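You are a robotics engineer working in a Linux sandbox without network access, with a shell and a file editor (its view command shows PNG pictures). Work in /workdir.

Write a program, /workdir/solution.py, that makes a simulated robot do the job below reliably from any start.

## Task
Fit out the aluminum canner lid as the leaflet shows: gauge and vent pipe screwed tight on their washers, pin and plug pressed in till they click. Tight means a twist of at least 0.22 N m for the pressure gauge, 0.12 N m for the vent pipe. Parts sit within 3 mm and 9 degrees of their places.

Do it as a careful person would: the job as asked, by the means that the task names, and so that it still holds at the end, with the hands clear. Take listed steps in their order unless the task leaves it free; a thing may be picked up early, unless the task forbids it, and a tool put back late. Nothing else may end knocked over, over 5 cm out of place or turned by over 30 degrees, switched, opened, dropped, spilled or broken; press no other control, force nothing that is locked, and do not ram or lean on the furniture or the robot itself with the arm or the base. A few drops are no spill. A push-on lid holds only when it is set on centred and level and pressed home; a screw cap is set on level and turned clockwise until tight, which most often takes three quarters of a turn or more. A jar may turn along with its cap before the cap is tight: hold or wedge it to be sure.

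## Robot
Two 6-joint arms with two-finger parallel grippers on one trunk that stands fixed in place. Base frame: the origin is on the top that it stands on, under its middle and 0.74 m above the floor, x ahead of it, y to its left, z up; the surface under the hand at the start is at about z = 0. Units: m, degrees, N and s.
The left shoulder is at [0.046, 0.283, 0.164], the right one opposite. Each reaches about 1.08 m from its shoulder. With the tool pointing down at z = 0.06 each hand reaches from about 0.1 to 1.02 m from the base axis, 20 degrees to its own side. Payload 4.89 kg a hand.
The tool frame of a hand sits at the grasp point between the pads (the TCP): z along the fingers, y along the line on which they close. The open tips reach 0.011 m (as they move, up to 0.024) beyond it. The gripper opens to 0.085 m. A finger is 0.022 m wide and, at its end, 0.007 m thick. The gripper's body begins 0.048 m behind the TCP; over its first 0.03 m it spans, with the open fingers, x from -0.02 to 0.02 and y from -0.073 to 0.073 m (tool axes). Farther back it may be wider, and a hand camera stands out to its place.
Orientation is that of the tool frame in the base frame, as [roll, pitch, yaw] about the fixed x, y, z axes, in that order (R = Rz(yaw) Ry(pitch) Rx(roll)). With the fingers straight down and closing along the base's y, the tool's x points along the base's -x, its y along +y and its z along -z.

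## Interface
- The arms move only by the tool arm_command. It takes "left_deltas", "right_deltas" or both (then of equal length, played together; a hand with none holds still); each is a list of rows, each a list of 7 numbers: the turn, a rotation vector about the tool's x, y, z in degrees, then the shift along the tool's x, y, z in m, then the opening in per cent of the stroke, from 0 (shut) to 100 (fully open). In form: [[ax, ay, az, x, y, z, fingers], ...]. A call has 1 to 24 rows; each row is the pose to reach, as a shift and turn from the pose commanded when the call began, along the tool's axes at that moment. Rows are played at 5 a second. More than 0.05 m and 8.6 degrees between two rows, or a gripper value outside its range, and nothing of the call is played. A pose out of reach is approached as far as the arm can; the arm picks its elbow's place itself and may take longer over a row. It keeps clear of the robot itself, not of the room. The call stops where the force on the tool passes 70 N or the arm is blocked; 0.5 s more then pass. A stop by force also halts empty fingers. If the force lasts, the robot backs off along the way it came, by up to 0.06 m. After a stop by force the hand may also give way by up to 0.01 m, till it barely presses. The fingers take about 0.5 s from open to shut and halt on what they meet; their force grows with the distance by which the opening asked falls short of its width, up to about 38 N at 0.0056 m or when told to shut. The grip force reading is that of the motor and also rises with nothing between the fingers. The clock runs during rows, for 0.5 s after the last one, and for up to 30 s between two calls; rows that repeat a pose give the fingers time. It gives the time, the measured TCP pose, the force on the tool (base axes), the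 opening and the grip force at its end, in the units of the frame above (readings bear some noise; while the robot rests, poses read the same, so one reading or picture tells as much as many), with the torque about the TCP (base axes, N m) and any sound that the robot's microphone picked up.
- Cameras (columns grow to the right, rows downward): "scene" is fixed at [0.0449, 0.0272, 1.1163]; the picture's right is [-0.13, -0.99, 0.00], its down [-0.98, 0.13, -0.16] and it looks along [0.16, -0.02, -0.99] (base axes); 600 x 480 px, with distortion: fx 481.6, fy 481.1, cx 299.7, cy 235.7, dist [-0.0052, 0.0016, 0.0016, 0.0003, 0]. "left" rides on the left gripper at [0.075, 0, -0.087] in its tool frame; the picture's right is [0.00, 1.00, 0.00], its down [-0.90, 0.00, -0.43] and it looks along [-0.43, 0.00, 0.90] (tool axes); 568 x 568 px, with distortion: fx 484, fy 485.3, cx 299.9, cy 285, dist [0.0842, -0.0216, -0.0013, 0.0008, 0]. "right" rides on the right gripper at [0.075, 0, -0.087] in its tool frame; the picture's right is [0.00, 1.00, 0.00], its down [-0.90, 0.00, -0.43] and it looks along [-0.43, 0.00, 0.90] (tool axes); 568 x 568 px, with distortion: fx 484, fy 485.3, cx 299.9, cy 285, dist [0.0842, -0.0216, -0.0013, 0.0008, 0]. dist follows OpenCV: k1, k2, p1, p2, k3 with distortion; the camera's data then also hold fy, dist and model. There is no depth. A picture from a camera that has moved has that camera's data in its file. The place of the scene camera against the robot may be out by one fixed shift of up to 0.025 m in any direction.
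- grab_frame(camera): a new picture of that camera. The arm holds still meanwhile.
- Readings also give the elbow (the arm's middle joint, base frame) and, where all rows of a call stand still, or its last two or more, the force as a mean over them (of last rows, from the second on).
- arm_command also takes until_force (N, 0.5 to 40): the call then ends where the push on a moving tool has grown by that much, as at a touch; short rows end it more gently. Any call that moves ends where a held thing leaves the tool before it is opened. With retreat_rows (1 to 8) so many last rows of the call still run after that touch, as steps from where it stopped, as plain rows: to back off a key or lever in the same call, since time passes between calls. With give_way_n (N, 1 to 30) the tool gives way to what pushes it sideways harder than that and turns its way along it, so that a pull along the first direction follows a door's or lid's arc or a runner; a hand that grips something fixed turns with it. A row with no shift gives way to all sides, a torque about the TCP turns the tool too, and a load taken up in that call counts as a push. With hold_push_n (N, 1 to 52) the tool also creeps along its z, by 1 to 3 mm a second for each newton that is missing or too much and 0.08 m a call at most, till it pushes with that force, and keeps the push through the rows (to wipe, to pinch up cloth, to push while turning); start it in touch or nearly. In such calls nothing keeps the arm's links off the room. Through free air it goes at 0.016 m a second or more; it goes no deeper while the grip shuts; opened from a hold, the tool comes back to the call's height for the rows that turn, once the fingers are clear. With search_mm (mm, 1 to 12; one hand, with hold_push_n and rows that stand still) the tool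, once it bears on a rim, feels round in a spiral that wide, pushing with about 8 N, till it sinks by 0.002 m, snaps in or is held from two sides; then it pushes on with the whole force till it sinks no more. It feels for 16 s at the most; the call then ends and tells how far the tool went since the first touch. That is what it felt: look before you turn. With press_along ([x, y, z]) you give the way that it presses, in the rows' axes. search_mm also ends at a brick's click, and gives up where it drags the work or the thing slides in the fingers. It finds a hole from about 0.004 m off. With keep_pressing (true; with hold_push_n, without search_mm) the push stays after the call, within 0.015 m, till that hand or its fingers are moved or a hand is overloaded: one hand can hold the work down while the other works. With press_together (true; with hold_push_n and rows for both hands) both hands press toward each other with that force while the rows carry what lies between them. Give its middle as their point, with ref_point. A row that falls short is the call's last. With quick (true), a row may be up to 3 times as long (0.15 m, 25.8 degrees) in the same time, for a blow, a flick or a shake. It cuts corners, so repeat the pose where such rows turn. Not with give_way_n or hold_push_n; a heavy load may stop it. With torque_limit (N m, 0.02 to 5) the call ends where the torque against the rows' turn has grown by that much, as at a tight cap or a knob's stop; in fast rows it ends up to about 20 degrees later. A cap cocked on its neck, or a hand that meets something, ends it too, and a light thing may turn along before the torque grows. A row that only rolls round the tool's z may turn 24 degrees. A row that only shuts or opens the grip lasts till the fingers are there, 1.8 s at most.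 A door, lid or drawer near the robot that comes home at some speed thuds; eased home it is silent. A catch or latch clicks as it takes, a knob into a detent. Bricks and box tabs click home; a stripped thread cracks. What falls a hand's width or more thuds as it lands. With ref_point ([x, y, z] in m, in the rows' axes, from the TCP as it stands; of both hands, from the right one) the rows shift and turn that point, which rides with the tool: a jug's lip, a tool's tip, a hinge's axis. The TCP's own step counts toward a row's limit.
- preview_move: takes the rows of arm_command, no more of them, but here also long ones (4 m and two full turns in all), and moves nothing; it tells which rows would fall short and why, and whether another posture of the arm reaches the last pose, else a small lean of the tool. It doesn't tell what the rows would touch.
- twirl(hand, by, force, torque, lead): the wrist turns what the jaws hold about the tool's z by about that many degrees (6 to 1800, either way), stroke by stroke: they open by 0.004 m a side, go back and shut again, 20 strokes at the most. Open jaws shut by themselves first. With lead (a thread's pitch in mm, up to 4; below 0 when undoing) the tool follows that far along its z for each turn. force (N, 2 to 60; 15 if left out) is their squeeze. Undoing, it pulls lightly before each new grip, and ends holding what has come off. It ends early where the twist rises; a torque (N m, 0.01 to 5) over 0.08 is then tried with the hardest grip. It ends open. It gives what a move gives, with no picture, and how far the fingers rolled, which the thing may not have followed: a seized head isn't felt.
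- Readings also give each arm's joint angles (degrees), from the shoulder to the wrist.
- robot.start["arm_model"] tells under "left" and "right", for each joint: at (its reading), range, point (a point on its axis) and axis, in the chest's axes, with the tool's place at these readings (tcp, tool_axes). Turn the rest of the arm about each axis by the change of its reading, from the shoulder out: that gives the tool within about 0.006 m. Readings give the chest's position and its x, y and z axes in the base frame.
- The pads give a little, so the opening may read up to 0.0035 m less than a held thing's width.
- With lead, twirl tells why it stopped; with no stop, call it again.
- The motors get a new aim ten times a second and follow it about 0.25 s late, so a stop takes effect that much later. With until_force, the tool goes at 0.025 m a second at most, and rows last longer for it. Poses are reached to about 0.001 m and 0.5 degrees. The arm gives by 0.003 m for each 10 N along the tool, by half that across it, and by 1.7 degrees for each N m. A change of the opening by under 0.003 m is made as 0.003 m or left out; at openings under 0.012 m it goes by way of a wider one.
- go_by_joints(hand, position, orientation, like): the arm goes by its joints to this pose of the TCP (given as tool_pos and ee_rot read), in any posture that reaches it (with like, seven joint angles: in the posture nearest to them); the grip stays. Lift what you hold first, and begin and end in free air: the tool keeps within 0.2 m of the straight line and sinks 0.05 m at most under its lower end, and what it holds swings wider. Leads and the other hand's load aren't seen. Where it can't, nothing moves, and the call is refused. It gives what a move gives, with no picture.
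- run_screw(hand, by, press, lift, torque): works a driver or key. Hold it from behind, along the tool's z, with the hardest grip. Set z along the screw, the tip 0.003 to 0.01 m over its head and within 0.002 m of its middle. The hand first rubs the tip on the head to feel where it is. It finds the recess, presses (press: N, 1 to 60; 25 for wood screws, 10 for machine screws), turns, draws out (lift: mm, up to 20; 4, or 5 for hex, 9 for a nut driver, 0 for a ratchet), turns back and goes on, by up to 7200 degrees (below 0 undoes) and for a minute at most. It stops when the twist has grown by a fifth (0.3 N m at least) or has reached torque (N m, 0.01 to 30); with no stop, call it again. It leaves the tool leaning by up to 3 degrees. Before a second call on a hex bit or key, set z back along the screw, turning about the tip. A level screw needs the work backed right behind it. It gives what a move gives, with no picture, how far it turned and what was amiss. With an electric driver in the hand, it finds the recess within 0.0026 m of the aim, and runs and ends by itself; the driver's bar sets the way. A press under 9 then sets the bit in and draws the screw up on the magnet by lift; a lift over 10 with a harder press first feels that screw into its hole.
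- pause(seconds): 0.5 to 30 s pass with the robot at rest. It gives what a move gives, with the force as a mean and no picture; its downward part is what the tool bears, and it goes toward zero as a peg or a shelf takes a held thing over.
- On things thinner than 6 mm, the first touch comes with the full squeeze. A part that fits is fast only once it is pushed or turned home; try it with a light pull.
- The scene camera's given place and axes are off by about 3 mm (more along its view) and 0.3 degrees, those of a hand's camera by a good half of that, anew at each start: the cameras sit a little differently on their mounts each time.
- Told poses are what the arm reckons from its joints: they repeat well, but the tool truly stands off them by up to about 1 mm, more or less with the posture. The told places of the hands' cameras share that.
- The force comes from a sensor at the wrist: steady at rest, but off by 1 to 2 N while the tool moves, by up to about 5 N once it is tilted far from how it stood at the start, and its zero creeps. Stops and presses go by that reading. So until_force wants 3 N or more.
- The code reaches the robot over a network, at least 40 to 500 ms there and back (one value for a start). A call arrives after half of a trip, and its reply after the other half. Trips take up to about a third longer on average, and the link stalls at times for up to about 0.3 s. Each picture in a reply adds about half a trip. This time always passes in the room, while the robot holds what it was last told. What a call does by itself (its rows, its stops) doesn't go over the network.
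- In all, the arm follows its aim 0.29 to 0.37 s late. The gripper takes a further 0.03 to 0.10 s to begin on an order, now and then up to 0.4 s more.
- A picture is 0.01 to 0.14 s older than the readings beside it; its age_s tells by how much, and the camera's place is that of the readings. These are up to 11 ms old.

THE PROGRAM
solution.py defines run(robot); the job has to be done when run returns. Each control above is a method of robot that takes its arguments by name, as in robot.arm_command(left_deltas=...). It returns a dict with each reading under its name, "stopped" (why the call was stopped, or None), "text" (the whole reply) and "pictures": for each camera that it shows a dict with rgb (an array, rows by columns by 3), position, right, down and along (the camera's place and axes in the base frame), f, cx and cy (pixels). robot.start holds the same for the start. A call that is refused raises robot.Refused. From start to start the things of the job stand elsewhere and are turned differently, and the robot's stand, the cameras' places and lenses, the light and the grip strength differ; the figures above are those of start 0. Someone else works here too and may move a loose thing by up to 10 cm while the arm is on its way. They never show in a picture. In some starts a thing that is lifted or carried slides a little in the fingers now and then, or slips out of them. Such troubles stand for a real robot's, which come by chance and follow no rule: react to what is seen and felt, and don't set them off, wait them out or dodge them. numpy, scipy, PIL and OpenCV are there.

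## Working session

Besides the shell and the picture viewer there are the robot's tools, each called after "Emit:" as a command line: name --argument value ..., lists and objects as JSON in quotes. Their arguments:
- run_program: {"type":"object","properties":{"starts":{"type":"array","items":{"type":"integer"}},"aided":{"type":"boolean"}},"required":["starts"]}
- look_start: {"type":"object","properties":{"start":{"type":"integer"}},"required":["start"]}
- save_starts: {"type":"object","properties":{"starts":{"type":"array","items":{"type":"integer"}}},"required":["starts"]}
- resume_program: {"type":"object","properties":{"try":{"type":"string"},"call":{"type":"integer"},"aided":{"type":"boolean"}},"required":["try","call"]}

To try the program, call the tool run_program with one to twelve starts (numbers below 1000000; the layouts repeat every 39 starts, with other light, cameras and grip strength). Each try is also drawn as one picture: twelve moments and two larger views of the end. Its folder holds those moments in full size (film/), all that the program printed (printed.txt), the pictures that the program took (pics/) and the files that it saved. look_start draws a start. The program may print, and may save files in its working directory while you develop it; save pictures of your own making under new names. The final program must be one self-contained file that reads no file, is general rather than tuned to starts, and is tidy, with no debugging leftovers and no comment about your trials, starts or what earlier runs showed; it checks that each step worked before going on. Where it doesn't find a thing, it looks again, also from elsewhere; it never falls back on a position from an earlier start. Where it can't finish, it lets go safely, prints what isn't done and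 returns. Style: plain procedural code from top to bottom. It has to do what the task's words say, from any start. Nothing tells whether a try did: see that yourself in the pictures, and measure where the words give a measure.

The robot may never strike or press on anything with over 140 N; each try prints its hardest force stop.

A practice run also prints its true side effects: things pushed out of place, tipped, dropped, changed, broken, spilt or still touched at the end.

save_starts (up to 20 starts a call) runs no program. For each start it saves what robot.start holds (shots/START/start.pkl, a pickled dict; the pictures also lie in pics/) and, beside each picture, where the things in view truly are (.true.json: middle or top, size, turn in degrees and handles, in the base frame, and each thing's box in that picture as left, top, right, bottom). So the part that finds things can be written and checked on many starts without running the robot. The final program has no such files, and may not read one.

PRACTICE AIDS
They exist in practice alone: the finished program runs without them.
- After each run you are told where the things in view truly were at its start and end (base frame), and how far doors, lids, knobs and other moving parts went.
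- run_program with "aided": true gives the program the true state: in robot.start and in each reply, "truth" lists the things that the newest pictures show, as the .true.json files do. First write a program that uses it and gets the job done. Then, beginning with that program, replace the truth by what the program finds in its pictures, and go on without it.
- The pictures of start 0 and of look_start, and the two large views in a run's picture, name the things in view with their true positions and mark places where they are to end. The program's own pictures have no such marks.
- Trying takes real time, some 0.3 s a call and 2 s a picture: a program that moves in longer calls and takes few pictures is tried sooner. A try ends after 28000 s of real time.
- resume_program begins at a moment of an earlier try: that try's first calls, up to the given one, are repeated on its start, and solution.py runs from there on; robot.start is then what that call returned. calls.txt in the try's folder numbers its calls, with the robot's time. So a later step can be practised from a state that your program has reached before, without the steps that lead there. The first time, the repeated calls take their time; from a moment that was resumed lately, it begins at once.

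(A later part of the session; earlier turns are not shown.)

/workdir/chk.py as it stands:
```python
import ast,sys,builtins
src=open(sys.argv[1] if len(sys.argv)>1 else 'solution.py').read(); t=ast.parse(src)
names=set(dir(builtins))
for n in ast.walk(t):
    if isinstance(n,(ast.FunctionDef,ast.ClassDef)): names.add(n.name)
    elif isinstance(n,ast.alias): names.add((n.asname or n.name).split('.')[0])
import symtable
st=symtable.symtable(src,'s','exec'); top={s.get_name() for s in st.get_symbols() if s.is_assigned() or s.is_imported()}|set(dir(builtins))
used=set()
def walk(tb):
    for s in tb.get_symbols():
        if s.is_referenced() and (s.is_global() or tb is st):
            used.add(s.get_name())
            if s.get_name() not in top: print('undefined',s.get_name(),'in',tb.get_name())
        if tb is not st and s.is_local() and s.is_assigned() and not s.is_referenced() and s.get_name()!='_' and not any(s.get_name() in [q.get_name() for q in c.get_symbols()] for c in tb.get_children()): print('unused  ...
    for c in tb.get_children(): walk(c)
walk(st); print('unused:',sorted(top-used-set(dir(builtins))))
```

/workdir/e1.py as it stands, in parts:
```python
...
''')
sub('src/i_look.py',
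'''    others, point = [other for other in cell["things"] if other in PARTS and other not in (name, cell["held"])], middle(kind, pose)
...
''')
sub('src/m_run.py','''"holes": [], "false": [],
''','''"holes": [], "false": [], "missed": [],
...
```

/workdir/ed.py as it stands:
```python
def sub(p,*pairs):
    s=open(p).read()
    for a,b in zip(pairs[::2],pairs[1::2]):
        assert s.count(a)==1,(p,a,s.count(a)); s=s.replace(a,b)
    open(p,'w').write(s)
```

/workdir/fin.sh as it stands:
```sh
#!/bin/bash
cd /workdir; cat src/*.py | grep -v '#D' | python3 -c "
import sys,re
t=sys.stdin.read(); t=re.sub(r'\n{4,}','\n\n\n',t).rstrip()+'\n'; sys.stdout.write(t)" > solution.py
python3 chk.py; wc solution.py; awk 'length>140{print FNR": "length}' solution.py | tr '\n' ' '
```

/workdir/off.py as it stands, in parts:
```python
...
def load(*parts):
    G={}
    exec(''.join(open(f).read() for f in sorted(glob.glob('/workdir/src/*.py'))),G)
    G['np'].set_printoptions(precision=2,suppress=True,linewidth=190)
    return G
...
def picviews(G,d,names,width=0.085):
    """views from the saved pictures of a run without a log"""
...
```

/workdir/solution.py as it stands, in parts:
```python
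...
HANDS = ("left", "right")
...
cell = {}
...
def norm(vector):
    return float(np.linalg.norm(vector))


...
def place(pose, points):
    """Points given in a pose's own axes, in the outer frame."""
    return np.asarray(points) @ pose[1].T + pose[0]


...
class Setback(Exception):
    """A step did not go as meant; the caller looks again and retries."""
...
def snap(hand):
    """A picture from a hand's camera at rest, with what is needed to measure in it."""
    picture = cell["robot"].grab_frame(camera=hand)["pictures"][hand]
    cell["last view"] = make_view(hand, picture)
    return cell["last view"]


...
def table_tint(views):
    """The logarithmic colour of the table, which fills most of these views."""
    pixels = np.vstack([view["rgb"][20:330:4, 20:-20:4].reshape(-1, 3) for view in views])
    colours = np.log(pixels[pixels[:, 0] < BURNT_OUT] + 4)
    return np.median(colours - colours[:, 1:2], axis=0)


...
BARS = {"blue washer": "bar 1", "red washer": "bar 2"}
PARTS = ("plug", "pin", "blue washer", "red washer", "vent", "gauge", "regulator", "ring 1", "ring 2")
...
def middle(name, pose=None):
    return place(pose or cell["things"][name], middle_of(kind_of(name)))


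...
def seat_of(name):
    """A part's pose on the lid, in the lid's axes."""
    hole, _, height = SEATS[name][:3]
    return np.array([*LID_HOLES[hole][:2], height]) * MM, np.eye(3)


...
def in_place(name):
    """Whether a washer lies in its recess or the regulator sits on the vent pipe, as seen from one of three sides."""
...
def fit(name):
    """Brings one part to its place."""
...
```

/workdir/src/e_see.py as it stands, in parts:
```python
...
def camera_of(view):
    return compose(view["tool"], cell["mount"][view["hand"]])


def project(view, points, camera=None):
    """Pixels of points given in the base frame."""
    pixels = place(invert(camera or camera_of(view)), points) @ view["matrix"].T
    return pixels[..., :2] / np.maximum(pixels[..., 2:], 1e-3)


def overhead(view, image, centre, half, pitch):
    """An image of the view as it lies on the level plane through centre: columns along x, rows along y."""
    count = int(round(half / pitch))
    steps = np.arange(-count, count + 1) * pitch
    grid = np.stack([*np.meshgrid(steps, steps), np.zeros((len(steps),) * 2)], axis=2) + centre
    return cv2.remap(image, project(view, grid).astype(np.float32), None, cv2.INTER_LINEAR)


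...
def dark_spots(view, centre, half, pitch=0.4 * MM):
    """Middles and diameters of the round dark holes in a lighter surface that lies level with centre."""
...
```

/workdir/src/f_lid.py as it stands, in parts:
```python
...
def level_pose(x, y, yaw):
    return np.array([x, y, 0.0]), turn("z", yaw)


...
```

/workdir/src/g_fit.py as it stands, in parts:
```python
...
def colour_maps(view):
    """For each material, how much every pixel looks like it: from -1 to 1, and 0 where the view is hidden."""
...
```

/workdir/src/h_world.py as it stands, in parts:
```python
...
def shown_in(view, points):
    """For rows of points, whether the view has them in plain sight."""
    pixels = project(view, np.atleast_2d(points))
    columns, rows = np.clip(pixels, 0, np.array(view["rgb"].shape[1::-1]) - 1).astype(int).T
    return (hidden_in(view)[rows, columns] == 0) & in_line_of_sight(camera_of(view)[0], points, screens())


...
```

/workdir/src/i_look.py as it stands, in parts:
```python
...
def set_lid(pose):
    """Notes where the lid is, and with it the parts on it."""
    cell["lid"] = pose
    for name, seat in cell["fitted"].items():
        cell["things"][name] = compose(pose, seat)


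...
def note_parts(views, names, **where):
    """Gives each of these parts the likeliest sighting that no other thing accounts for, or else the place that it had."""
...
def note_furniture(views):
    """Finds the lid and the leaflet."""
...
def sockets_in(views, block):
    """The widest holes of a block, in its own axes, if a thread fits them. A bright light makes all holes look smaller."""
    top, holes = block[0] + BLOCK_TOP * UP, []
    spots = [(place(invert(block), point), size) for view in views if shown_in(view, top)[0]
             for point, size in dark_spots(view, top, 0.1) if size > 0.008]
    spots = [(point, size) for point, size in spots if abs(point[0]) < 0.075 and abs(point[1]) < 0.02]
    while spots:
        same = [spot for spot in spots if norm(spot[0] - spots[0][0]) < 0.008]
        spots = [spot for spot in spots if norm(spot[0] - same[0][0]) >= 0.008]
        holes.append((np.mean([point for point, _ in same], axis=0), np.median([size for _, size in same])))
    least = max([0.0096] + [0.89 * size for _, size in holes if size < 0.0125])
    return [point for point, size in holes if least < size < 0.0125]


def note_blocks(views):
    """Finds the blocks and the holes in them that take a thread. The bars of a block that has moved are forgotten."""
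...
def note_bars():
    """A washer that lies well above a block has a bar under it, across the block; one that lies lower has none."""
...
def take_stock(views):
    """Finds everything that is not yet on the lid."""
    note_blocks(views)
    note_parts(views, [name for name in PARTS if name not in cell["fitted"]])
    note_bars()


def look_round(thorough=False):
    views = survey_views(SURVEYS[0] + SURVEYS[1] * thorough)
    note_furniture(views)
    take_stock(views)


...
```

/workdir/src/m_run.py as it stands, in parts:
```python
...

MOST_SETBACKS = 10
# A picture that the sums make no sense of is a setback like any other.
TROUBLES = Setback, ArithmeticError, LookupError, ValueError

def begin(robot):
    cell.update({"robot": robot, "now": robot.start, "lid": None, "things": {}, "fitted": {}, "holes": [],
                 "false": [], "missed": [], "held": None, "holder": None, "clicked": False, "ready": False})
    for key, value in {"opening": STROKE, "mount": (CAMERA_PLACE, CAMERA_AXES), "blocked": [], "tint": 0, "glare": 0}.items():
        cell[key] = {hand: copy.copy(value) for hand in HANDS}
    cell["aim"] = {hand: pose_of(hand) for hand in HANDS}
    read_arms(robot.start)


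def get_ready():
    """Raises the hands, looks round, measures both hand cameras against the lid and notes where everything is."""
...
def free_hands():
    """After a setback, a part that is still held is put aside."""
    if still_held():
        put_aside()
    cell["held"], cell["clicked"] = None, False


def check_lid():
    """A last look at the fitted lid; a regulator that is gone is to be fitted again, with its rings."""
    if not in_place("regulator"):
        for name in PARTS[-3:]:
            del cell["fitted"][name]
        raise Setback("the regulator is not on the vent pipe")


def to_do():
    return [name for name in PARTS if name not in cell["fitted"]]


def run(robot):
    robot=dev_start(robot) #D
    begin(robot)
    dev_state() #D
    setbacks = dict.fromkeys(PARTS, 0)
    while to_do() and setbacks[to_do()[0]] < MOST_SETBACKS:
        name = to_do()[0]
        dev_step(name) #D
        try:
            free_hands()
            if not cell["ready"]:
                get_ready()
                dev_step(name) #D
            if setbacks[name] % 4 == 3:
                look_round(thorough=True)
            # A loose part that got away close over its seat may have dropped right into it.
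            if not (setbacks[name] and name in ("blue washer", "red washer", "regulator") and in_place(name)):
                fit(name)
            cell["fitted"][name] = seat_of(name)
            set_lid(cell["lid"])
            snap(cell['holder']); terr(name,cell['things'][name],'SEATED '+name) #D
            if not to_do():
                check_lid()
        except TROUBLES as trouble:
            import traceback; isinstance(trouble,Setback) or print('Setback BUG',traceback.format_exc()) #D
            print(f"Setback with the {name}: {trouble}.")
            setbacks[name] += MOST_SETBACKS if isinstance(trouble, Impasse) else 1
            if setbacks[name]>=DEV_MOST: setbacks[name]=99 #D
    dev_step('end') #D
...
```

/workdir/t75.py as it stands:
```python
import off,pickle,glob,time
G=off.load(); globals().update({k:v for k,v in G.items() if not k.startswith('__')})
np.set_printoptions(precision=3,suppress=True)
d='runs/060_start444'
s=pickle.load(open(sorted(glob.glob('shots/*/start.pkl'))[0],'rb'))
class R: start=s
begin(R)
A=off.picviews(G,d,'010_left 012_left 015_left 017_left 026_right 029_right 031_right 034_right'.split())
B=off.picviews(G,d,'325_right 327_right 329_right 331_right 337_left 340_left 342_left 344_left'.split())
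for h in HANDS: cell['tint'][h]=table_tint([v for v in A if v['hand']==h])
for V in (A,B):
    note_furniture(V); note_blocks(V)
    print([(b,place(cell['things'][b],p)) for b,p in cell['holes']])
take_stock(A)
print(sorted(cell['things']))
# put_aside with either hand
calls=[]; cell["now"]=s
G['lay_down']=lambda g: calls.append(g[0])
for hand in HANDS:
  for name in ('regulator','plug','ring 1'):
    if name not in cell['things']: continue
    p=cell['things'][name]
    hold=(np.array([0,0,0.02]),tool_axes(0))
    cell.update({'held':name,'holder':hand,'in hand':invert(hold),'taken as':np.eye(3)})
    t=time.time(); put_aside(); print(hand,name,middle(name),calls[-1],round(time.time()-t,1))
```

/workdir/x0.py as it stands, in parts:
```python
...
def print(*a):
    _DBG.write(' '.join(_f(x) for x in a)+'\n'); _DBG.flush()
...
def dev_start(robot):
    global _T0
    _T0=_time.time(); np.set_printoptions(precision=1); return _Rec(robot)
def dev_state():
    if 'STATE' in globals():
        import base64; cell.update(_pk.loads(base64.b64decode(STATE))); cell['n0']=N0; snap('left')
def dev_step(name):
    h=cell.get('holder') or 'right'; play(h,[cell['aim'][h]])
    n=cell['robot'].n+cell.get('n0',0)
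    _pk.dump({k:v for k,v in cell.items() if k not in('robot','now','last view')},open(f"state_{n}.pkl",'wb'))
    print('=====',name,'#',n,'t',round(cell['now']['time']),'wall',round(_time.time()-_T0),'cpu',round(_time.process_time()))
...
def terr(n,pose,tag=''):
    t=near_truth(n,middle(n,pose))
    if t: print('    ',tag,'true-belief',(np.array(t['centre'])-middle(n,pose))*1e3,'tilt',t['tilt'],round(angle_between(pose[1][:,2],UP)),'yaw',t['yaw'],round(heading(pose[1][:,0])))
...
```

```bash
cd /workdir && python3 - <<'E'
from ed import sub
sub('src/i_look.py','''    """Finds everything that is not yet on the lid."""
    note_blocks(views)
    note_parts(views, [name for name in PARTS if name not in cell["fitted"]])
    note_bars()
''','''    """Finds everything that is not yet on the lid. The hole of a washer on a block is not one of the block's."""
    note_blocks(views)
    note_parts(views, [name for name in PARTS if name not in cell["fitted"]])
    note_bars()
    washers = [middle(name) for name in BARS if name in cell["things"]]
    cell["holes"] = [(block, point) for block, point in cell["holes"]
                     if all(norm(place(cell["things"][block], point) - washer) > 0.025 for washer in washers)]
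''')
t=open('src/m_run.py').read()
i=t.index('def check_lid():')
t=t[:i]+'''def check_lid():
    """A last look at the fitted lid; a regulator that is gone is to be fitted again, with its rings."""
    if not in_place("regulator"):
        for name in PARTS[-3:]:
            del cell["fitted"][name]
        raise Setback("the regulator is not on the vent pipe")
    cell["checked"] = True


def add_part(name, again):
    """Fits a part and notes it as fitted. A loose one that got away close over its seat may have dropped right into it."""
    if not (again and name in ("blue washer", "red washer", "regulator") and in_place(name)):
        fit(name)
    cell["fitted"][name] = seat_of(name)
    set_lid(cell["lid"])
    snap(cell['holder']); terr(name,cell['things'][name],'SEATED '+name) #D


def to_do():
    return [name for name in PARTS if name not in cell["fitted"]] + ([] if cell["checked"] else [LAST_CHECK])


def run(robot):
    robot=dev_start(robot) #D
    begin(robot)
    dev_state() #D
    setbacks = dict.fromkeys(to_do(), 0)
    while to_do() and setbacks[to_do()[0]] < MOST_SETBACKS:
        name = to_do()[0]
        dev_step(name) #D
        try:
            free_hands()
            if not cell["ready"]:
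                get_ready()
                dev_step(name) #D
            if setbacks[name] % 4 == 3:
                look_round(thorough=True)
            if name == LAST_CHECK:
                check_lid()
            else:
                add_part(name, again=setbacks[name] > 0)
        except TROUBLES as trouble:
            import traceback; isinstance(trouble,Setback) or print('Setback BUG',traceback.format_exc()) #D
            print(f"Setback with the {name}: {trouble}.")
            setbacks[name] += MOST_SETBACKS if isinstance(trouble, Impasse) else 1
            if setbacks[name]>=DEV_MOST: setbacks[name]=99 #D
    dev_step('end') #D
    for step in (free_hands, *(functools.partial(park, hand) for hand in HANDS)):
        try:
            step()
        except TROUBLES as trouble:
            print(f"Setback in clearing the hands: {trouble}.")
    print(f"Not done: {', '.join(to_do())}." if to_do() else "The lid is fitted out.")
'''
t=t.replace('''MOST_SETBACKS = 10
''','''MOST_SETBACKS = 10
LAST_CHECK = "last check"
''').replace('''"holder": None, "clicked": False, "ready": False})''','''"holder": None, "clicked": False, "ready": False,
                 "checked": False})''')
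open('src/m_run.py','w').write(t)
E
./fin.sh | tail -2; sed -n '/# -* the job/,$p' solution.py | head -20
cat > t80.py <<'E'
import off,pickle,glob,time,sys,os,re
G=off.load(); globals().update({k:v for k,v in G.items() if not k.startswith('__')})
np.set_printoptions(precision=1,suppress=True)
s=pickle.load(open(sorted(glob.glob('shots/*/start.pkl'))[0],'rb'))
class R: start=s
d='runs/063_start450'; begin(R)
A=off.picviews(G,d,'008_left 010_left 013_left 015_left 024_right 027_right 029_right 032_right'.split())
for h in HANDS: cell['tint'][h]=table_tint([v for v in A if v['hand']==h] or A)
note_furniture(A)
for nm in ('008_left 010_left 013_left 015_left 024_right 027_right 029_right 032_right','169_right 171_right 173_right 176_right 178_right 180_right 182_right 184_right 187_right 194_left 196_left 198_left 200_left 203_left 205_left 207_left'):
    V=off.picviews(G,d,nm.split()); take_stock(V)
    print([place(cell['things'][b],p)*1e3 for b,p in cell['holes']],[(n,middle(n)*1e3) for n in BARS if n in cell['things']])
E
python3 t80.py
```

```text
unused: ['run']
 2026 12922 99249 solution.py
# ---------------------------------------------------------------- the job

MOST_SETBACKS = 10
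LAST_CHECK = "last check"
# A picture that the sums make no sense of is a setback like any other.
TROUBLES = Setback, ArithmeticError, LookupError, ValueError


def begin(robot):
    cell.update({"robot": robot, "now": robot.start, "lid": None, "things": {}, "fitted": {}, "holes": [],
                 "false": [], "missed": [], "held": None, "holder": None, "clicked": False, "ready": False,
                 "checked": False})
    for key, value in {"opening": STROKE, "mount": (CAMERA_PLACE, CAMERA_AXES), "blocked": [], "tint": 0, "glare": 0}.items():
        cell[key] = {hand: copy.copy(value) for hand in HANDS}
    cell["aim"] = {hand: pose_of(hand) for hand in HANDS}
    read_arms(robot.start)


def get_ready():
    """Raises the hands, looks round, measures both hand cameras against the lid and notes where everything is."""
[array([329.2,  98.9,  18. ]), array([388.6,  98.9,  18. ])] [('blue washer', array([ 417.1, -393.3,   27.5])), ('red washer', array([ 469.1, -398.2,   27.5]))]
[array([ 400.3, -391.8,   18. ]), array([ 407.3, -387.7,   18. ]), array([329.1,  98.7,  18. ]), array([388.5,  98.6,  18. ])] [('blue washer', array([ 451. , -324.8,    1.5])), ('red washer', array([ 472. , -394.2,   27.5]))]
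```

```bash
cd /workdir && cat >> t80.py <<'E'
ims=[]
for v in V:
    c=np.array([0.418,-0.393,0.018])
    if not shown_in(v,c)[0]: continue
    sp=[(p,z) for p,z in dark_spots(v,c,0.1) if z>0.008]
    a=overhead(v,v['rgb'],c,0.1,0.0006)[...,::-1].clip(0,255).astype(np.uint8).copy()
    for p,z in sp:
        q=((p-c)[:2]/0.0006+len(a)//2).astype(int); cv2.putText(a,f'{z*1e3:.1f}',(int(q[0])-15,int(q[1])+30),0,0.5,(0,255,0))
    cv2.putText(a,v['name'],(4,14),0,0.5,(0,255,255)); ims.append(a[60:-60])
    print(v['name'],[(p*1e3,round(z*1e3,1)) for p,z in sp])
ims+= [0*ims[0]]*(-len(ims)%4)
cv2.imwrite('/tmp/m.png',np.vstack([np.hstack(ims[i:i+4]) for i in range(0,len(ims),4)]))
E
python3 t80.py | tail -n +3
```

```text
169_right []
176_right [(array([ 361.7, -385.7,   18. ]), np.float64(11.9))]
178_right [(array([ 362.3, -385.4,   18. ]), np.float64(13.5))]
180_right [(array([ 384. , -484.8,   18. ]), np.float64(18.7)), (array([ 361.4, -388.2,   18. ]), np.float64(13.2))]
203_left [(array([ 400.3, -392.1,   18. ]), np.float64(10.2)), (array([ 363.4, -386.6,   18. ]), np.float64(12.0))]
205_left [(array([ 407.3, -387.8,   18. ]), np.float64(10.6))]
207_left []
```

View /tmp/m.png

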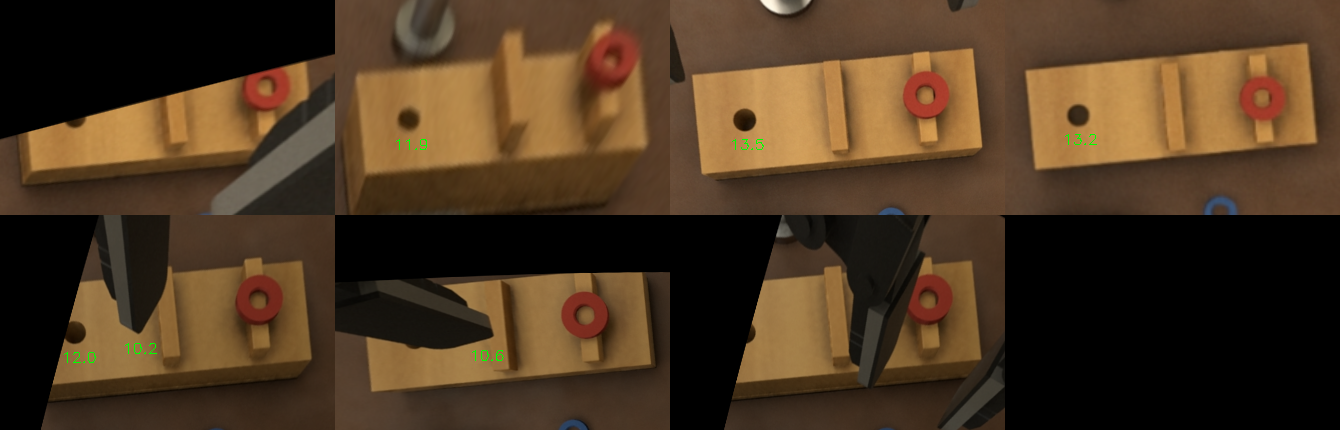

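```bash
cd /workdir && python3 - <<'E'
from ed import sub
sub('src/i_look.py','''    """Finds everything that is not yet on the lid. The hole of a washer on a block is not one of the block's."""
''','''    """Finds everything that is not yet on the lid."""
''')
sub('src/i_look.py','''    washers = [middle(name) for name in BARS if name in cell["things"]]
    cell["holes"] = [(block, point) for block, point in cell["holes"]
                     if all(norm(place(cell["things"][block], point) - washer) > 0.025 for washer in washers)]
''','')
sub('src/i_look.py','''for point, size in dark_spots(view, top, 0.1) if size > 0.008]''','''for point, size in dark_spots(view, top, 0.1) if size > 0.008 and shown_in(view, point)[0]]''')
E
python3 t80.py | head -2; python3 t75.py | head -2
cat > t81.py <<'E'
import off,pickle,glob,time,sys,os,re
from multiprocessing import Pool
G=off.load(); globals().update({k:v for k,v in G.items() if not k.startswith('__')})
np.set_printoptions(precision=0,suppress=True)
s=pickle.load(open(sorted(glob.glob('shots/*/start.pkl'))[0],'rb'))
class R: start=s
def one(d):
    begin(R)
    names=[f.split('/')[-1][:-4] for f in sorted(glob.glob(d+'/pics/*.png'),key=lambda p:int(os.path.basename(p).split('_')[0])) if 'scene' not in f and '000' not in f]
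    A=off.picviews(G,d,names[:8])
    for h in HANDS: cell['tint'][h]=table_tint([v for v in A if v['hand']==h] or A)
    note_furniture(A); note_blocks(A)
    return d[-3:],[(b[-1],round(abs(p[0])*1e3),round(p[1]*1e3)) for b,p in cell['holes']]
if __name__=='__main__':
    with Pool(2) as p:
        for r in p.map(one,sys.argv[1:]): print(*r)
E
python3 t81.py runs/06[03]_start4*
```

```text
[array([329.2,  98.9,  18. ]), array([388.6,  98.9,  18. ])] [('blue washer', array([ 417.1, -393.3,   27.5])), ('red washer', array([ 469.1, -398.2,   27.5]))]
[array([329.1,  98.7,  18. ]), array([388.5,  98.6,  18. ])] [('blue washer', array([ 451. , -324.8,    1.5])), ('red washer', array([ 472. , -394.2,   27.5]))]
[('block 2', array([0.331, 0.299, 0.018])), ('block 2', array([0.391, 0.301, 0.018]))]
[('block 2', array([0.332, 0.299, 0.018])), ('block 2', array([0.391, 0.3  , 0.018]))]
436 [('1', 8, -2), ('1', 52, -3)]
437 [('2', 11, 1), ('2', 48, -1)]
438 [('1', 8, -2), ('1', 51, -2)]
439 [('1', 10, -2), ('1', 50, -1)]
440 [('2', 8, 1), ('2', 53, 1)]
441 [('2', 9, 2), ('2', 50, 2)]
442 [('1', 10, -3), ('1', 50, -3)]
443 [('1', 12, -3), ('1', 48, -3)]
444 [('2', 12, 1), ('2', 48, 3)]
445 [('1', 10, 0), ('1', 50, 0)]
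446 [('1', 47, 1), ('1', 13, 1)]
447 [('2', 13, 1), ('2', 47, 0)]
448 [('1', 10, 2), ('1', 50, 0)]
449 [('1', 13, 1), ('1', 47, 0), ('2', 58, 1)]
450 [('1', 11, 1), ('1', 48, 1)]
451 [('1', 46, -1), ('1', 14, -1), ('2', 61, 8)]
452 [('1', 51, 0), ('1', 9, 0)]
453 [('2', 11, -1), ('2', 49, -2)]
454 [('1', 13, 1), ('1', 47, 1)]
455 [('2', 11, -1), ('2', 49, -2)]
456 [('1', 10, -2), ('1', 50, -2)]
457 [('2', 12, 1), ('2', 48, 0)]
458 [('1', 10, -2), ('1', 50, -2)]
459 [('2', 10, -1), ('2', 49, -1)]
```

```bash
cd /workdir && ./fin.sh | tail -2; python3 -c "import ast;ast.parse(open('solution.py').read())" && cp solution.py old/solution_064.py && rm -rf old/src_064 && cp -r src old/src_064; diff old/solution_063.py solution.py | grep -c '^[<>]'
```

```text
unused: ['run']
 2023 12880 98966 solution.py
32
```

Emit:
run_program --starts '[460,461,462,463,464,465,466,467,468,469,470,471]'

```text
start 460: the program ran to its end; ended at 5457 s after 1996 calls; force stops 0; side effects: none; picture: runs/064_start460/film.png
truly, at the start (base frame, m): aluminum lid middle [0.367, -0.042, 0.016], turned -88.0 degrees; red washer middle [0.314, -0.317, 0.028], turned -81.0 degrees; blue washer middle [0.263, -0.326, 0.028], turned -81.0 degrees; weight regulator middle [0.47, -0.324, 0.024], turned -77.0 degrees; weight ring middle [0.424, 0.323, 0.005], turned -148.0 degrees; weight ring middle [0.21, 0.215, 0.005], turned 27.0 degrees; pressure gauge middle [0.194, 0.305, 0.012], turned -89.0 degrees; vent pipe middle [0.176, -0.165, 0.009], turned -113.0 degrees; lock pin middle [0.485, 0.177, 0.009], turned 69.0 degrees; safety plug middle [0.398, -0.275, 0.01], turned 142.0 degrees; leaflet middle [0.63, 0.057, 0.133], turned -90.0 degrees; fitting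 block middle [0.34, 0.2, 0.009], turned -90.0 degrees
truly, at the end (base frame, m): aluminum lid middle [0.367, -0.042, 0.016], turned -88.0 degrees; red washer middle [0.314, -0.317, 0.028], turned -81.0 degrees; blue washer middle [0.339, -0.176, 0.026], turned -57.0 degrees; weight regulator middle [0.47, -0.324, 0.024], turned -77.0 degrees; weight ring middle [0.424, 0.323, 0.005], turned -148.0 degrees; weight ring middle [0.21, 0.215, 0.005], turned 27.0 degrees; pressure gauge middle [0.194, 0.305, 0.012], turned -89.0 degrees; vent pipe middle [0.176, -0.165, 0.009], turned -113.0 degrees; lock pin middle [0.36, 0.032, 0.03], turned 107.0 degrees; safety plug middle [0.367, -0.116, 0.032], turned 159.0 degrees
Setback with the blue washer: the blue washer has dropped.
Setback with the blue washer: the blue washer is not to be found.
Setback with the blue washer: the blue washer is not to be found.
Setback with the blue washer: the blue washer is not to be found.
Setback with the blue washer: the blue washer is not to be found.
Setback with the blue washer: the blue washer is not to be found.
Setback with the blue washer: the blue washer is not to be found.
Setback with the blue washer: the blue washer is not to be found.
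Setback with the blue washer: the blue washer is not to be found.
Setback with the blue washer: the blue washer is not to be found.
Not done: blue washer, red washer, vent, gauge, regulator, ring 1, ring 2, last check.

start 461: the program ran to its end; ended at 1149 s after 495 calls; force stops 0; side effects: none; picture: runs/064_start461/film.png
truly, at the start (base frame, m): aluminum lid middle [0.329, -0.167, 0.016], turned -172.0 degrees; red washer middle [0.472, -0.405, 0.028], turned -96.0 degrees; blue washer middle [0.42, -0.4, 0.028], turned -96.0 degrees; weight regulator middle [0.375, -0.482, 0.024], turned -56.0 degrees; weight ring middle [0.161, 0.2, 0.005], turned 134.0 degrees; weight ring middle [0.444, 0.267, 0.005], turned -132.0 degrees; pressure gauge middle [0.465, 0.2, 0.041], turned 175.0 degrees; vent pipe middle [0.212, 0.09, 0.009], turned -83.0 degrees; lock pin middle [0.2, 0.033, 0.009], turned 113.0 degrees; safety plug middle [0.542, -0.411, 0.01], turned -113.0 degrees; leaflet middle [0.662, -0.194, 0.133], turned -85.0 degrees; fitting block middle [0.34, 0.1, 0.009], turned -90.0 degrees; washer block middle [0.42, -0.4, 0.013], turned -96.0 degrees
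truly, at the end (base frame, m): aluminum lid middle [0.328, -0.167, 0.016], turned -171.0 degrees; red washer middle [0.335, -0.209, 0.031], turned -63.0 degrees; weight regulator middle [0.32, -0.12, 0.072], turned -8.0 degrees; weight ring middle [0.319, -0.12, 0.058], turned 83.0 degrees; weight ring middle [0.32, -0.119, 0.068], turned 176.0 degrees; pressure gauge middle [0.334, -0.208, 0.063], turned -166.0 degrees; lock pin middle [0.4, -0.152, 0.031], turned 66.0 degrees; safety plug middle [0.254, -0.175, 0.031], turned -10.0 degrees
Setback with the plug: the fingers missed the plug.
The lid is fitted out.

start 462: the program ran to its end; ended at 1358 s after 593 calls; force stops 0; side effects: none; picture: runs/064_start462/film.png
truly, at the start (base frame, m): aluminum lid middle [0.349, -0.151, 0.016], turned 100.0 degrees; red washer middle [0.346, -0.443, 0.028], turned -110.0 degrees; blue washer middle [0.297, -0.425, 0.028], turned -110.0 degrees; weight regulator middle [0.189, -0.566, 0.024], turned 62.0 degrees; weight ring middle [0.343, 0.246, 0.005], turned -64.0 degrees; weight ring middle [0.564, 0.074, 0.005], turned 92.0 degrees; pressure gauge middle [0.196, 0.295, 0.012], turned -137.0 degrees; vent pipe middle [0.491, 0.199, 0.009], turned -120.0 degrees; lock pin middle [0.332, 0.165, 0.009], turned -34.0 degrees; safety plug middle [0.352, -0.557, 0.01], turned 152.0 degrees; leaflet middle [0.713, -0.081, 0.133], turned -91.0 degrees; fitting block middle [0.34, 0.1, 0.009], turned -90.0 degrees; washer block middle [0.297, -0.425, 0.013], turned -110.0 degrees
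truly, at the end (base frame, m): aluminum lid middle [0.348, -0.152, 0.016], turned 100.0 degrees; red washer middle [0.306, -0.16, 0.031], turned -47.0 degrees; weight regulator middle [0.395, -0.144, 0.072], turned 131.0 degrees; weight ring middle [0.396, -0.144, 0.058], turned -100.0 degrees; weight ring middle [0.395, -0.145, 0.068], turned 57.0 degrees; pressure gauge middle [0.307, -0.159, 0.063], turned 103.0 degrees; lock pin middle [0.364, -0.225, 0.03], turned -36.0 degrees; safety plug middle [0.34, -0.079, 0.031], turned -124.0 degrees
The lid is fitted out.

start 463: the program ran to its end; ended at 5547 s after 1990 calls; force stops 0; side effects: none; picture: runs/064_start463/film.png
truly, at the start (base frame, m): aluminum lid middle [0.271, -0.047, 0.016], turned -155.0 degrees; red washer middle [0.468, -0.357, 0.028], turned -113.0 degrees; blue washer middle [0.42, -0.337, 0.028], turned -113.0 degrees; weight ring middle [0.098, 0.203, 0.005], turned -140.0 degrees; weight ring middle [0.475, 0.354, 0.005], turned -108.0 degrees; pressure gauge middle [0.438, 0.344, 0.012], turned -13.0 degrees; vent pipe middle [0.204, 0.184, 0.009], turned -85.0 degrees; lock pin middle [0.354, 0.283, 0.009], turned -112.0 degrees; leaflet middle [0.659, -0.11, 0.133], turned -99.0 degrees; washer block middle [0.42, -0.337, 0.013], turned -113.0 degrees; fitting block middle [0.34, 0.2, 0.009], turned -90.0 degrees
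truly, at the end (base frame, m): aluminum lid middle [0.271, -0.047, 0.016], turned -155.0 degrees; red washer middle [0.468, -0.357, 0.028], turned -113.0 degrees; blue washer middle [0.348, -0.147, 0.021], turned -139.0 degrees; weight regulator middle [0.246, -0.384, 0.024], turned 23.0 degrees; weight ring middle [0.098, 0.203, 0.005], turned -140.0 degrees; weight ring middle [0.475, 0.354, 0.005], turned -108.0 degrees; pressure gauge middle [0.438, 0.344, 0.012], turned -13.0 degrees; vent pipe middle [0.204, 0.184, 0.009], turned -85.0 degrees; lock pin middle [0.336, -0.012, 0.03], turned 20.0 degrees; safety plug middle [0.202, -0.075, 0.031], turned -165.0 degrees
Setback with the blue washer: the blue washer has dropped.
Setback with the blue washer: the blue washer is not to be found.
Setback with the blue washer: the blue washer is not to be found.
Setback with the blue washer: the blue washer is not to be found.
Setback with the blue washer: the blue washer is not to be found.
Setback with the blue washer: the blue washer is not to be found.
Setback with the blue washer: the blue washer is not to be found.
Setback with the blue washer: the blue washer is not to be found.
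Setback with the blue washer: the blue washer is not to be found.
Setback with the blue washer: the blue washer is not to be found.
Not done: blue washer, red washer, vent, gauge, regulator, ring 1, ring 2, last check.

start 464: the program ran to its end; ended at 1309 s after 551 calls; force stops 0; side effects: none; picture: runs/064_start464/film.png
truly, at the start (base frame, m): aluminum lid middle [0.387, -0.063, 0.016], turned 88.0 degrees; red washer middle [0.347, -0.341, 0.028], turned -96.0 degrees; blue washer middle [0.295, -0.335, 0.028], turned -96.0 degrees; weight regulator middle [0.445, -0.433, 0.024], turned -88.0 degrees; weight ring middle [0.273, 0.296, 0.005], turned -121.0 degrees; weight ring middle [0.421, 0.299, 0.005], turned 48.0 degrees; pressure gauge middle [0.45, 0.173, 0.012], turned 17.0 degrees; vent pipe middle [0.194, 0.356, 0.009], turned -70.0 degrees; lock pin middle [0.344, 0.287, 0.009], turned -13.0 degrees; safety plug middle [0.293, -0.444, 0.01], turned -111.0 degrees; leaflet middle [0.685, -0.086, 0.133], turned -96.0 degrees; fitting block middle [0.34, 0.2, 0.009], turned -90.0 degrees
truly, at the end (base frame, m): aluminum lid middle [0.386, -0.063, 0.016], turned 88.0 degrees; red washer middle [0.345, -0.061, 0.031], turned -119.0 degrees; weight regulator middle [0.435, -0.066, 0.072], turned -45.0 degrees; weight ring middle [0.434, -0.065, 0.058], turned -153.0 degrees; weight ring middle [0.435, -0.066, 0.068], turned 0.0 degrees; pressure gauge middle [0.345, -0.062, 0.063], turned 93.0 degrees; lock pin middle [0.387, -0.137, 0.03], turned -47.0 degrees; safety plug middle [0.393, 0.01, 0.032], turned 69.0 degrees
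Setback with the plug: the fingers missed the plug.
The lid is fitted out.

start 465: the program ran to its end; ended at 1067 s after 479 calls; force stops 0; side effects: none; picture: runs/064_start465/film.png
truly, at the start (base frame, m): aluminum lid middle [0.295, -0.042, 0.016], turned -172.0 degrees; red washer middle [0.387, -0.286, 0.028], turned -94.0 degrees; blue washer middle [0.336, -0.283, 0.028], turned -94.0 degrees; weight regulator middle [0.211, -0.318, 0.024], turned 0.0 degrees; weight ring middle [0.375, 0.31, 0.005], turned 0.0 degrees; weight ring middle [0.287, 0.349, 0.005], turned -70.0 degrees; pressure gauge middle [0.503, 0.325, 0.012], turned -16.0 degrees; vent pipe middle [0.245, 0.289, 0.009], turned -7.0 degrees; lock pin middle [0.162, 0.176, 0.009], turned -5.0 degrees; safety plug middle [0.357, -0.369, 0.01], turned -29.0 degrees; leaflet middle [0.637, -0.109, 0.133], turned -88.0 degrees; washer block middle [0.336, -0.283, 0.013], turned -94.0 degrees
truly, at the end (base frame, m): aluminum lid middle [0.292, -0.044, 0.016], turned -172.0 degrees; red washer middle [0.298, -0.085, 0.031], turned -125.0 degrees; weight regulator middle [0.286, 0.005, 0.072], turned 23.0 degrees; weight ring middle [0.286, 0.005, 0.068], turned -8.0 degrees; weight ring middle [0.286, 0.005, 0.058], turned -78.0 degrees; pressure gauge middle [0.298, -0.085, 0.063], turned -167.0 degrees; lock pin middle [0.365, -0.03, 0.03], turned 68.0 degrees; safety plug middle [0.219, -0.049, 0.031], turned -22.0 degrees
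The lid is fitted out.

start 466: the program ran to its end; ended at 1191 s after 530 calls; force stops 0; side effects: none; picture: runs/064_start466/film.png
truly, at the start (base frame, m): aluminum lid middle [0.288, -0.079, 0.016], turned 87.0 degrees; red washer middle [0.327, -0.335, 0.028], turned -81.0 degrees; blue washer middle [0.276, -0.343, 0.028], turned -81.0 degrees; weight regulator middle [0.208, -0.458, 0.024], turned -28.0 degrees; weight ring middle [0.427, 0.31, 0.005], turned 56.0 degrees; pressure gauge middle [0.312, 0.319, 0.012], turned -143.0 degrees; lock pin middle [0.32, 0.124, 0.009], turned 173.0 degrees; safety plug middle [0.245, -0.416, 0.01], turned -24.0 degrees; leaflet middle [0.59, -0.054, 0.133], turned -102.0 degrees; washer block middle [0.276, -0.343, 0.013], turned -81.0 degrees; fitting block middle [0.29, 0.2, 0.009], turned -90.0 degrees
truly, at the end (base frame, m): aluminum lid middle [0.285, -0.081, 0.016], turned 87.0 degrees; red washer middle [0.243, -0.078, 0.031], turned -119.0 degrees; weight regulator middle [0.333, -0.083, 0.072], turned 61.0 degrees; weight ring middle [0.333, -0.083, 0.068], turned 7.0 degrees; weight ring middle [0.333, -0.084, 0.058], turned 34.0 degrees; pressure gauge middle [0.244, -0.079, 0.063], turned 92.0 degrees; lock pin middle [0.286, -0.155, 0.031], turned -52.0 degrees; safety plug middle [0.293, -0.007, 0.031], turned 8.0 degrees
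The lid is fitted out.

start 467: the program ran to its end; ended at 1351 s after 569 calls; force stops 0; side effects: none; picture: runs/064_start467/film.png
truly, at the start (base frame, m): aluminum lid middle [0.315, 0.023, 0.016], turned 17.0 degrees; red washer middle [0.47, -0.211, 0.028], turned -85.0 degrees; blue washer middle [0.418, -0.215, 0.028], turned -85.0 degrees; weight regulator middle [0.319, -0.308, 0.024], turned -20.0 degrees; weight ring middle [0.415, 0.363, 0.005], turned 70.0 degrees; weight ring middle [0.342, 0.359, 0.005], turned -54.0 degrees; pressure gauge middle [0.1, 0.197, 0.012], turned -69.0 degrees; vent pipe middle [0.178, 0.361, 0.009], turned -118.0 degrees; lock pin middle [0.339, 0.424, 0.009], turned -146.0 degrees; safety plug middle [0.336, -0.375, 0.01], turned 175.0 degrees; leaflet middle [0.692, 0.008, 0.133], turned -84.0 degrees; washer block middle [0.418, -0.215, 0.013], turned -85.0 degrees
truly, at the end (base frame, m): aluminum lid middle [0.314, 0.023, 0.016], turned 17.0 degrees; red washer middle [0.302, 0.063, 0.031], turned -44.0 degrees; blue washer middle [0.328, -0.023, 0.031], turned -116.0 degrees; weight regulator middle [0.329, -0.024, 0.072], turned -1.0 degrees; weight ring middle [0.329, -0.024, 0.058], turned 27.0 degrees; weight ring middle [0.329, -0.024, 0.068], turned -68.0 degrees; pressure gauge middle [0.302, 0.062, 0.063], turned 24.0 degrees; vent pipe middle [0.328, -0.023, 0.046], turned -22.0 degrees; lock pin middle [0.244, -0.003, 0.03], turned -78.0 degrees; safety plug middle [0.386, 0.04, 0.031], turned -153.0 degrees
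Setback with the pin: the pin has dropped.
Setback with the vent: the vent has dropped.
The lid is fitted out.

start 468: the program ran to its end; ended at 2012 s after 828 calls; force stops 0; side effects: none; picture: runs/064_start468/film.png
truly, at the start (base frame, m): aluminum lid middle [0.312, -0.088, 0.016], turned -80.0 degrees; red washer middle [0.33, -0.343, 0.028], turned -99.0 degrees; blue washer middle [0.279, -0.335, 0.028], turned -99.0 degrees; weight regulator middle [0.25, -0.435, 0.024], turned -168.0 degrees; weight ring middle [0.117, 0.142, 0.005], turned -11.0 degrees; pressure gauge middle [0.212, 0.385, 0.012], turned -151.0 degrees; lock pin middle [0.433, 0.207, 0.009], turned 133.0 degrees; safety plug middle [0.247, -0.526, 0.01], turned 140.0 degrees; leaflet middle [0.598, -0.065, 0.133], turned -91.0 degrees
truly, at the end (base frame, m): aluminum lid middle [0.31, -0.088, 0.016], turned -79.0 degrees; weight regulator middle [0.263, -0.097, 0.072], turned -130.0 degrees; weight ring middle [0.263, -0.097, 0.068], turned -45.0 degrees; weight ring middle [0.263, -0.097, 0.058], turned -101.0 degrees; lock pin middle [0.292, -0.016, 0.03], turned -72.0 degrees
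Setback with the pin: the pin has dropped.
Setback with the red washer: the red washer has dropped.
Setback with the gauge: the gauge has dropped.
Setback with the gauge: the gauge does not go in.
Setback with the gauge: the gauge is no longer where it was.
Setback with the regulator: the regulator has dropped.
The lid is fitted out.

start 469: the program ran to its end; ended at 1282 s after 499 calls; force stops 0; side effects: none; picture: runs/064_start469/film.png
truly, at the start (base frame, m): aluminum lid middle [0.347, -0.029, 0.016], turned 171.0 degrees; red washer middle [0.347, -0.312, 0.028], turned -61.0 degrees; blue washer middle [0.301, -0.337, 0.028], turned -61.0 degrees; weight regulator middle [0.212, -0.232, 0.024], turned 7.0 degrees; weight ring middle [0.176, 0.26, 0.005], turned -41.0 degrees; weight ring middle [0.538, 0.336, 0.005], turned -38.0 degrees; pressure gauge middle [0.284, 0.3, 0.012], turned -19.0 degrees; vent pipe middle [0.51, 0.206, 0.009], turned -30.0 degrees; lock pin middle [0.463, 0.196, 0.009], turned -65.0 degrees; safety plug middle [0.328, -0.471, 0.01], turned -159.0 degrees; leaflet middle [0.68, -0.051, 0.133], turned -85.0 degrees; fitting block middle [0.34, 0.2, 0.009], turned -90.0 degrees; washer block middle [0.301, -0.337, 0.013], turned -61.0 degrees
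truly, at the end (base frame, m): aluminum lid middle [0.345, -0.03, 0.016], turned 171.0 degrees; red washer middle [0.339, -0.072, 0.031], turned -126.0 degrees; weight regulator middle [0.353, 0.017, 0.072], turned 30.0 degrees; weight ring middle [0.354, 0.017, 0.058], turned -80.0 degrees; weight ring middle [0.353, 0.017, 0.068], turned -77.0 degrees; pressure gauge middle [0.339, -0.071, 0.063], turned 176.0 degrees; lock pin middle [0.419, -0.038, 0.03], turned 66.0 degrees; safety plug middle [0.273, -0.015, 0.032], turned -62.0 degrees
The lid is fitted out.

start 470: the program ran to its end; ended at 1495 s after 576 calls; force stops 0; side effects: none; picture: runs/064_start470/film.png
truly, at the start (base frame, m): aluminum lid middle [0.284, 0.02, 0.016], turned -91.0 degrees; red washer middle [0.364, -0.291, 0.028], turned -86.0 degrees; blue washer middle [0.312, -0.294, 0.028], turned -86.0 degrees; weight regulator middle [0.427, -0.19, 0.024], turned 97.0 degrees; weight ring middle [0.235, 0.339, 0.005], turned 26.0 degrees; weight ring middle [0.308, 0.333, 0.005], turned 167.0 degrees; pressure gauge middle [0.099, 0.275, 0.012], turned -1.0 degrees; vent pipe middle [0.434, 0.246, 0.009], turned -80.0 degrees; lock pin middle [0.174, 0.394, 0.009], turned -103.0 degrees; leaflet middle [0.583, -0.021, 0.133], turned -93.0 degrees; fitting block middle [0.29, 0.25, 0.009], turned -90.0 degrees
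truly, at the end (base frame, m): aluminum lid middle [0.283, 0.019, 0.016], turned -91.0 degrees; weight regulator middle [0.235, 0.02, 0.072], turned 93.0 degrees; weight ring middle [0.235, 0.021, 0.068], turned 26.0 degrees; weight ring middle [0.234, 0.02, 0.058], turned 165.0 degrees; vent pipe middle [0.235, 0.02, 0.046], turned -70.0 degrees
Setback with the pin: the pin has dropped.
Setback with the gauge: the gauge has dropped.
The lid is fitted out.

start 471: the program ran to its end; ended at 1044 s after 460 calls; force stops 0; side effects: none; picture: runs/064_start471/film.png
truly, at the start (base frame, m): aluminum lid middle [0.246, 0.035, 0.016], turned 173.0 degrees; red washer middle [0.261, -0.223, 0.028], turned -80.0 degrees; blue washer middle [0.21, -0.233, 0.028], turned -80.0 degrees; weight regulator middle [0.419, -0.162, 0.024], turned -17.0 degrees; weight ring middle [0.241, 0.37, 0.005], turned -79.0 degrees; weight ring middle [0.452, 0.252, 0.005], turned 1.0 degrees; pressure gauge middle [0.354, 0.306, 0.012], turned 108.0 degrees; vent pipe middle [0.435, 0.414, 0.009], turned 114.0 degrees; lock pin middle [0.243, 0.311, 0.009], turned -136.0 degrees; safety plug middle [0.379, -0.264, 0.01], turned 103.0 degrees; leaflet middle [0.611, 0.078, 0.133], turned -84.0 degrees
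truly, at the end (base frame, m): aluminum lid middle [0.244, 0.033, 0.016], turned 172.0 degrees; weight ring middle [0.251, 0.081, 0.068], turned -84.0 degrees; weight ring middle [0.251, 0.081, 0.058], turned 8.0 degrees; pressure gauge middle [0.238, -0.008, 0.063], turned 176.0 degrees
The lid is fitted out.
```

```bash
cd /workdir; cat > t82.py <<'E'
import off,pickle,glob,time,sys,os,re
G=off.load(); globals().update({k:v for k,v in G.items() if not k.startswith('__')})
np.set_printoptions(precision=1,suppress=True)
s=pickle.load(open(sorted(glob.glob('shots/*/start.pkl'))[0],'rb'))
class R: start=s
CASES={'460':((0.367,-0.042,-88),(0.339,-0.176,0.026)),'463':((0.271,-0.047,-155),(0.348,-0.147,0.021))}
def setup(k,n=140):
    d='runs/064_start'+k; begin(R)
    names=[f.split('/')[-1][:-4] for f in sorted(glob.glob(d+'/pics/*.png'),key=lambda p:int(os.path.basename(p).split('_')[0])) if 'scene' not in f and '/000' not in f]
    A=off.picviews(G,d,names[:8])
    for h in HANDS: cell['tint'][h]=table_tint([v for v in A if v['hand']==h] or A)
    note_furniture(A); cell['lid']=level_pose(*CASES[k][0]); take_stock(A)
    return d,names,np.array(CASES[k][1])
if __name__=='__main__':
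  rows=[]
  for k in CASES:
    d,names,c=setup(k)
    V=[v for v in off.picviews(G,d,names[36:110]) if shown_in(v,c)[0]]
    V=[v for v in V if overhead(v,colour_maps(v)['blue'],c,0.01,0.001).max()>0]
    print(k,len(names),[(v['name'],round(norm(camera_of(v)[0]-c),2)) for v in V])
    V=sorted(V,key=lambda v:norm(camera_of(v)[0]-c))[:6]
    a=[];b=[]
    for v in V:
        u=project(v,c).astype(int); r=int(0.045*484/norm(camera_of(v)[0]-c))
        f=lambda im: cv2.resize(cv2.getRectSubPix(np.float32(im),(2*r,2*r),tuple(map(float,u))),(250,250),interpolation=cv2.INTER_CUBIC)
        im=f(v['rgb'])[...,::-1].clip(0,255).astype(np.uint8).copy(); cv2.putText(im,v['name'],(4,14),0,0.5,(0,255,255)); a.append(im)
        b.append(np.dstack([f(colour_maps(v)['blue']).clip(-1,1)*127+128]*3).astype(np.uint8))
    for l in (a,b): rows.append(np.hstack(l+[0*l[0]]*(6-len(l))))
  cv2.imwrite('/tmp/m.png',np.vstack(rows))
E
python3 t82.py
```

```text
460 828 [('186_left', 0.3), ('199_left', 0.46), ('212_right', 0.45), ('214_right', 0.46), ('221_right', 0.45), ('223_right', 0.46), ('233_right', 0.52), ('246_left', 0.46), ('258_left', 0.44), ('267_left', 0.46), ('277_left', 0.44), ('291_right', 0.45), ('293_right', 0.46), ('302_right', 0.52), ('311_right', 0.45), ('313_right', 0.46), ('322_right', 0.52), ('335_left', 0.46), ('347_left', 0.44), ('356_left', 0.46), ('367_left', 0.44)]
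463 828 [('173_right', 0.36), ('175_right', 0.4), ('182_right', 0.44), ('184_right', 0.47), ('195_left', 0.46), ('204_left', 0.45), ('216_left', 0.44), ('230_right', 0.44), ('232_right', 0.47), ('242_right', 0.52), ('251_right', 0.44), ('253_right', 0.47), ('263_right', 0.52), ('276_left', 0.46), ('287_left', 0.44), ('297_left', 0.45), ('308_left', 0.44), ('321_right', 0.44), ('323_right', 0.47), ('333_right', 0.52), ('342_right', 0.44), ('344_right', 0.47), ('353_right', 0.51)]
```

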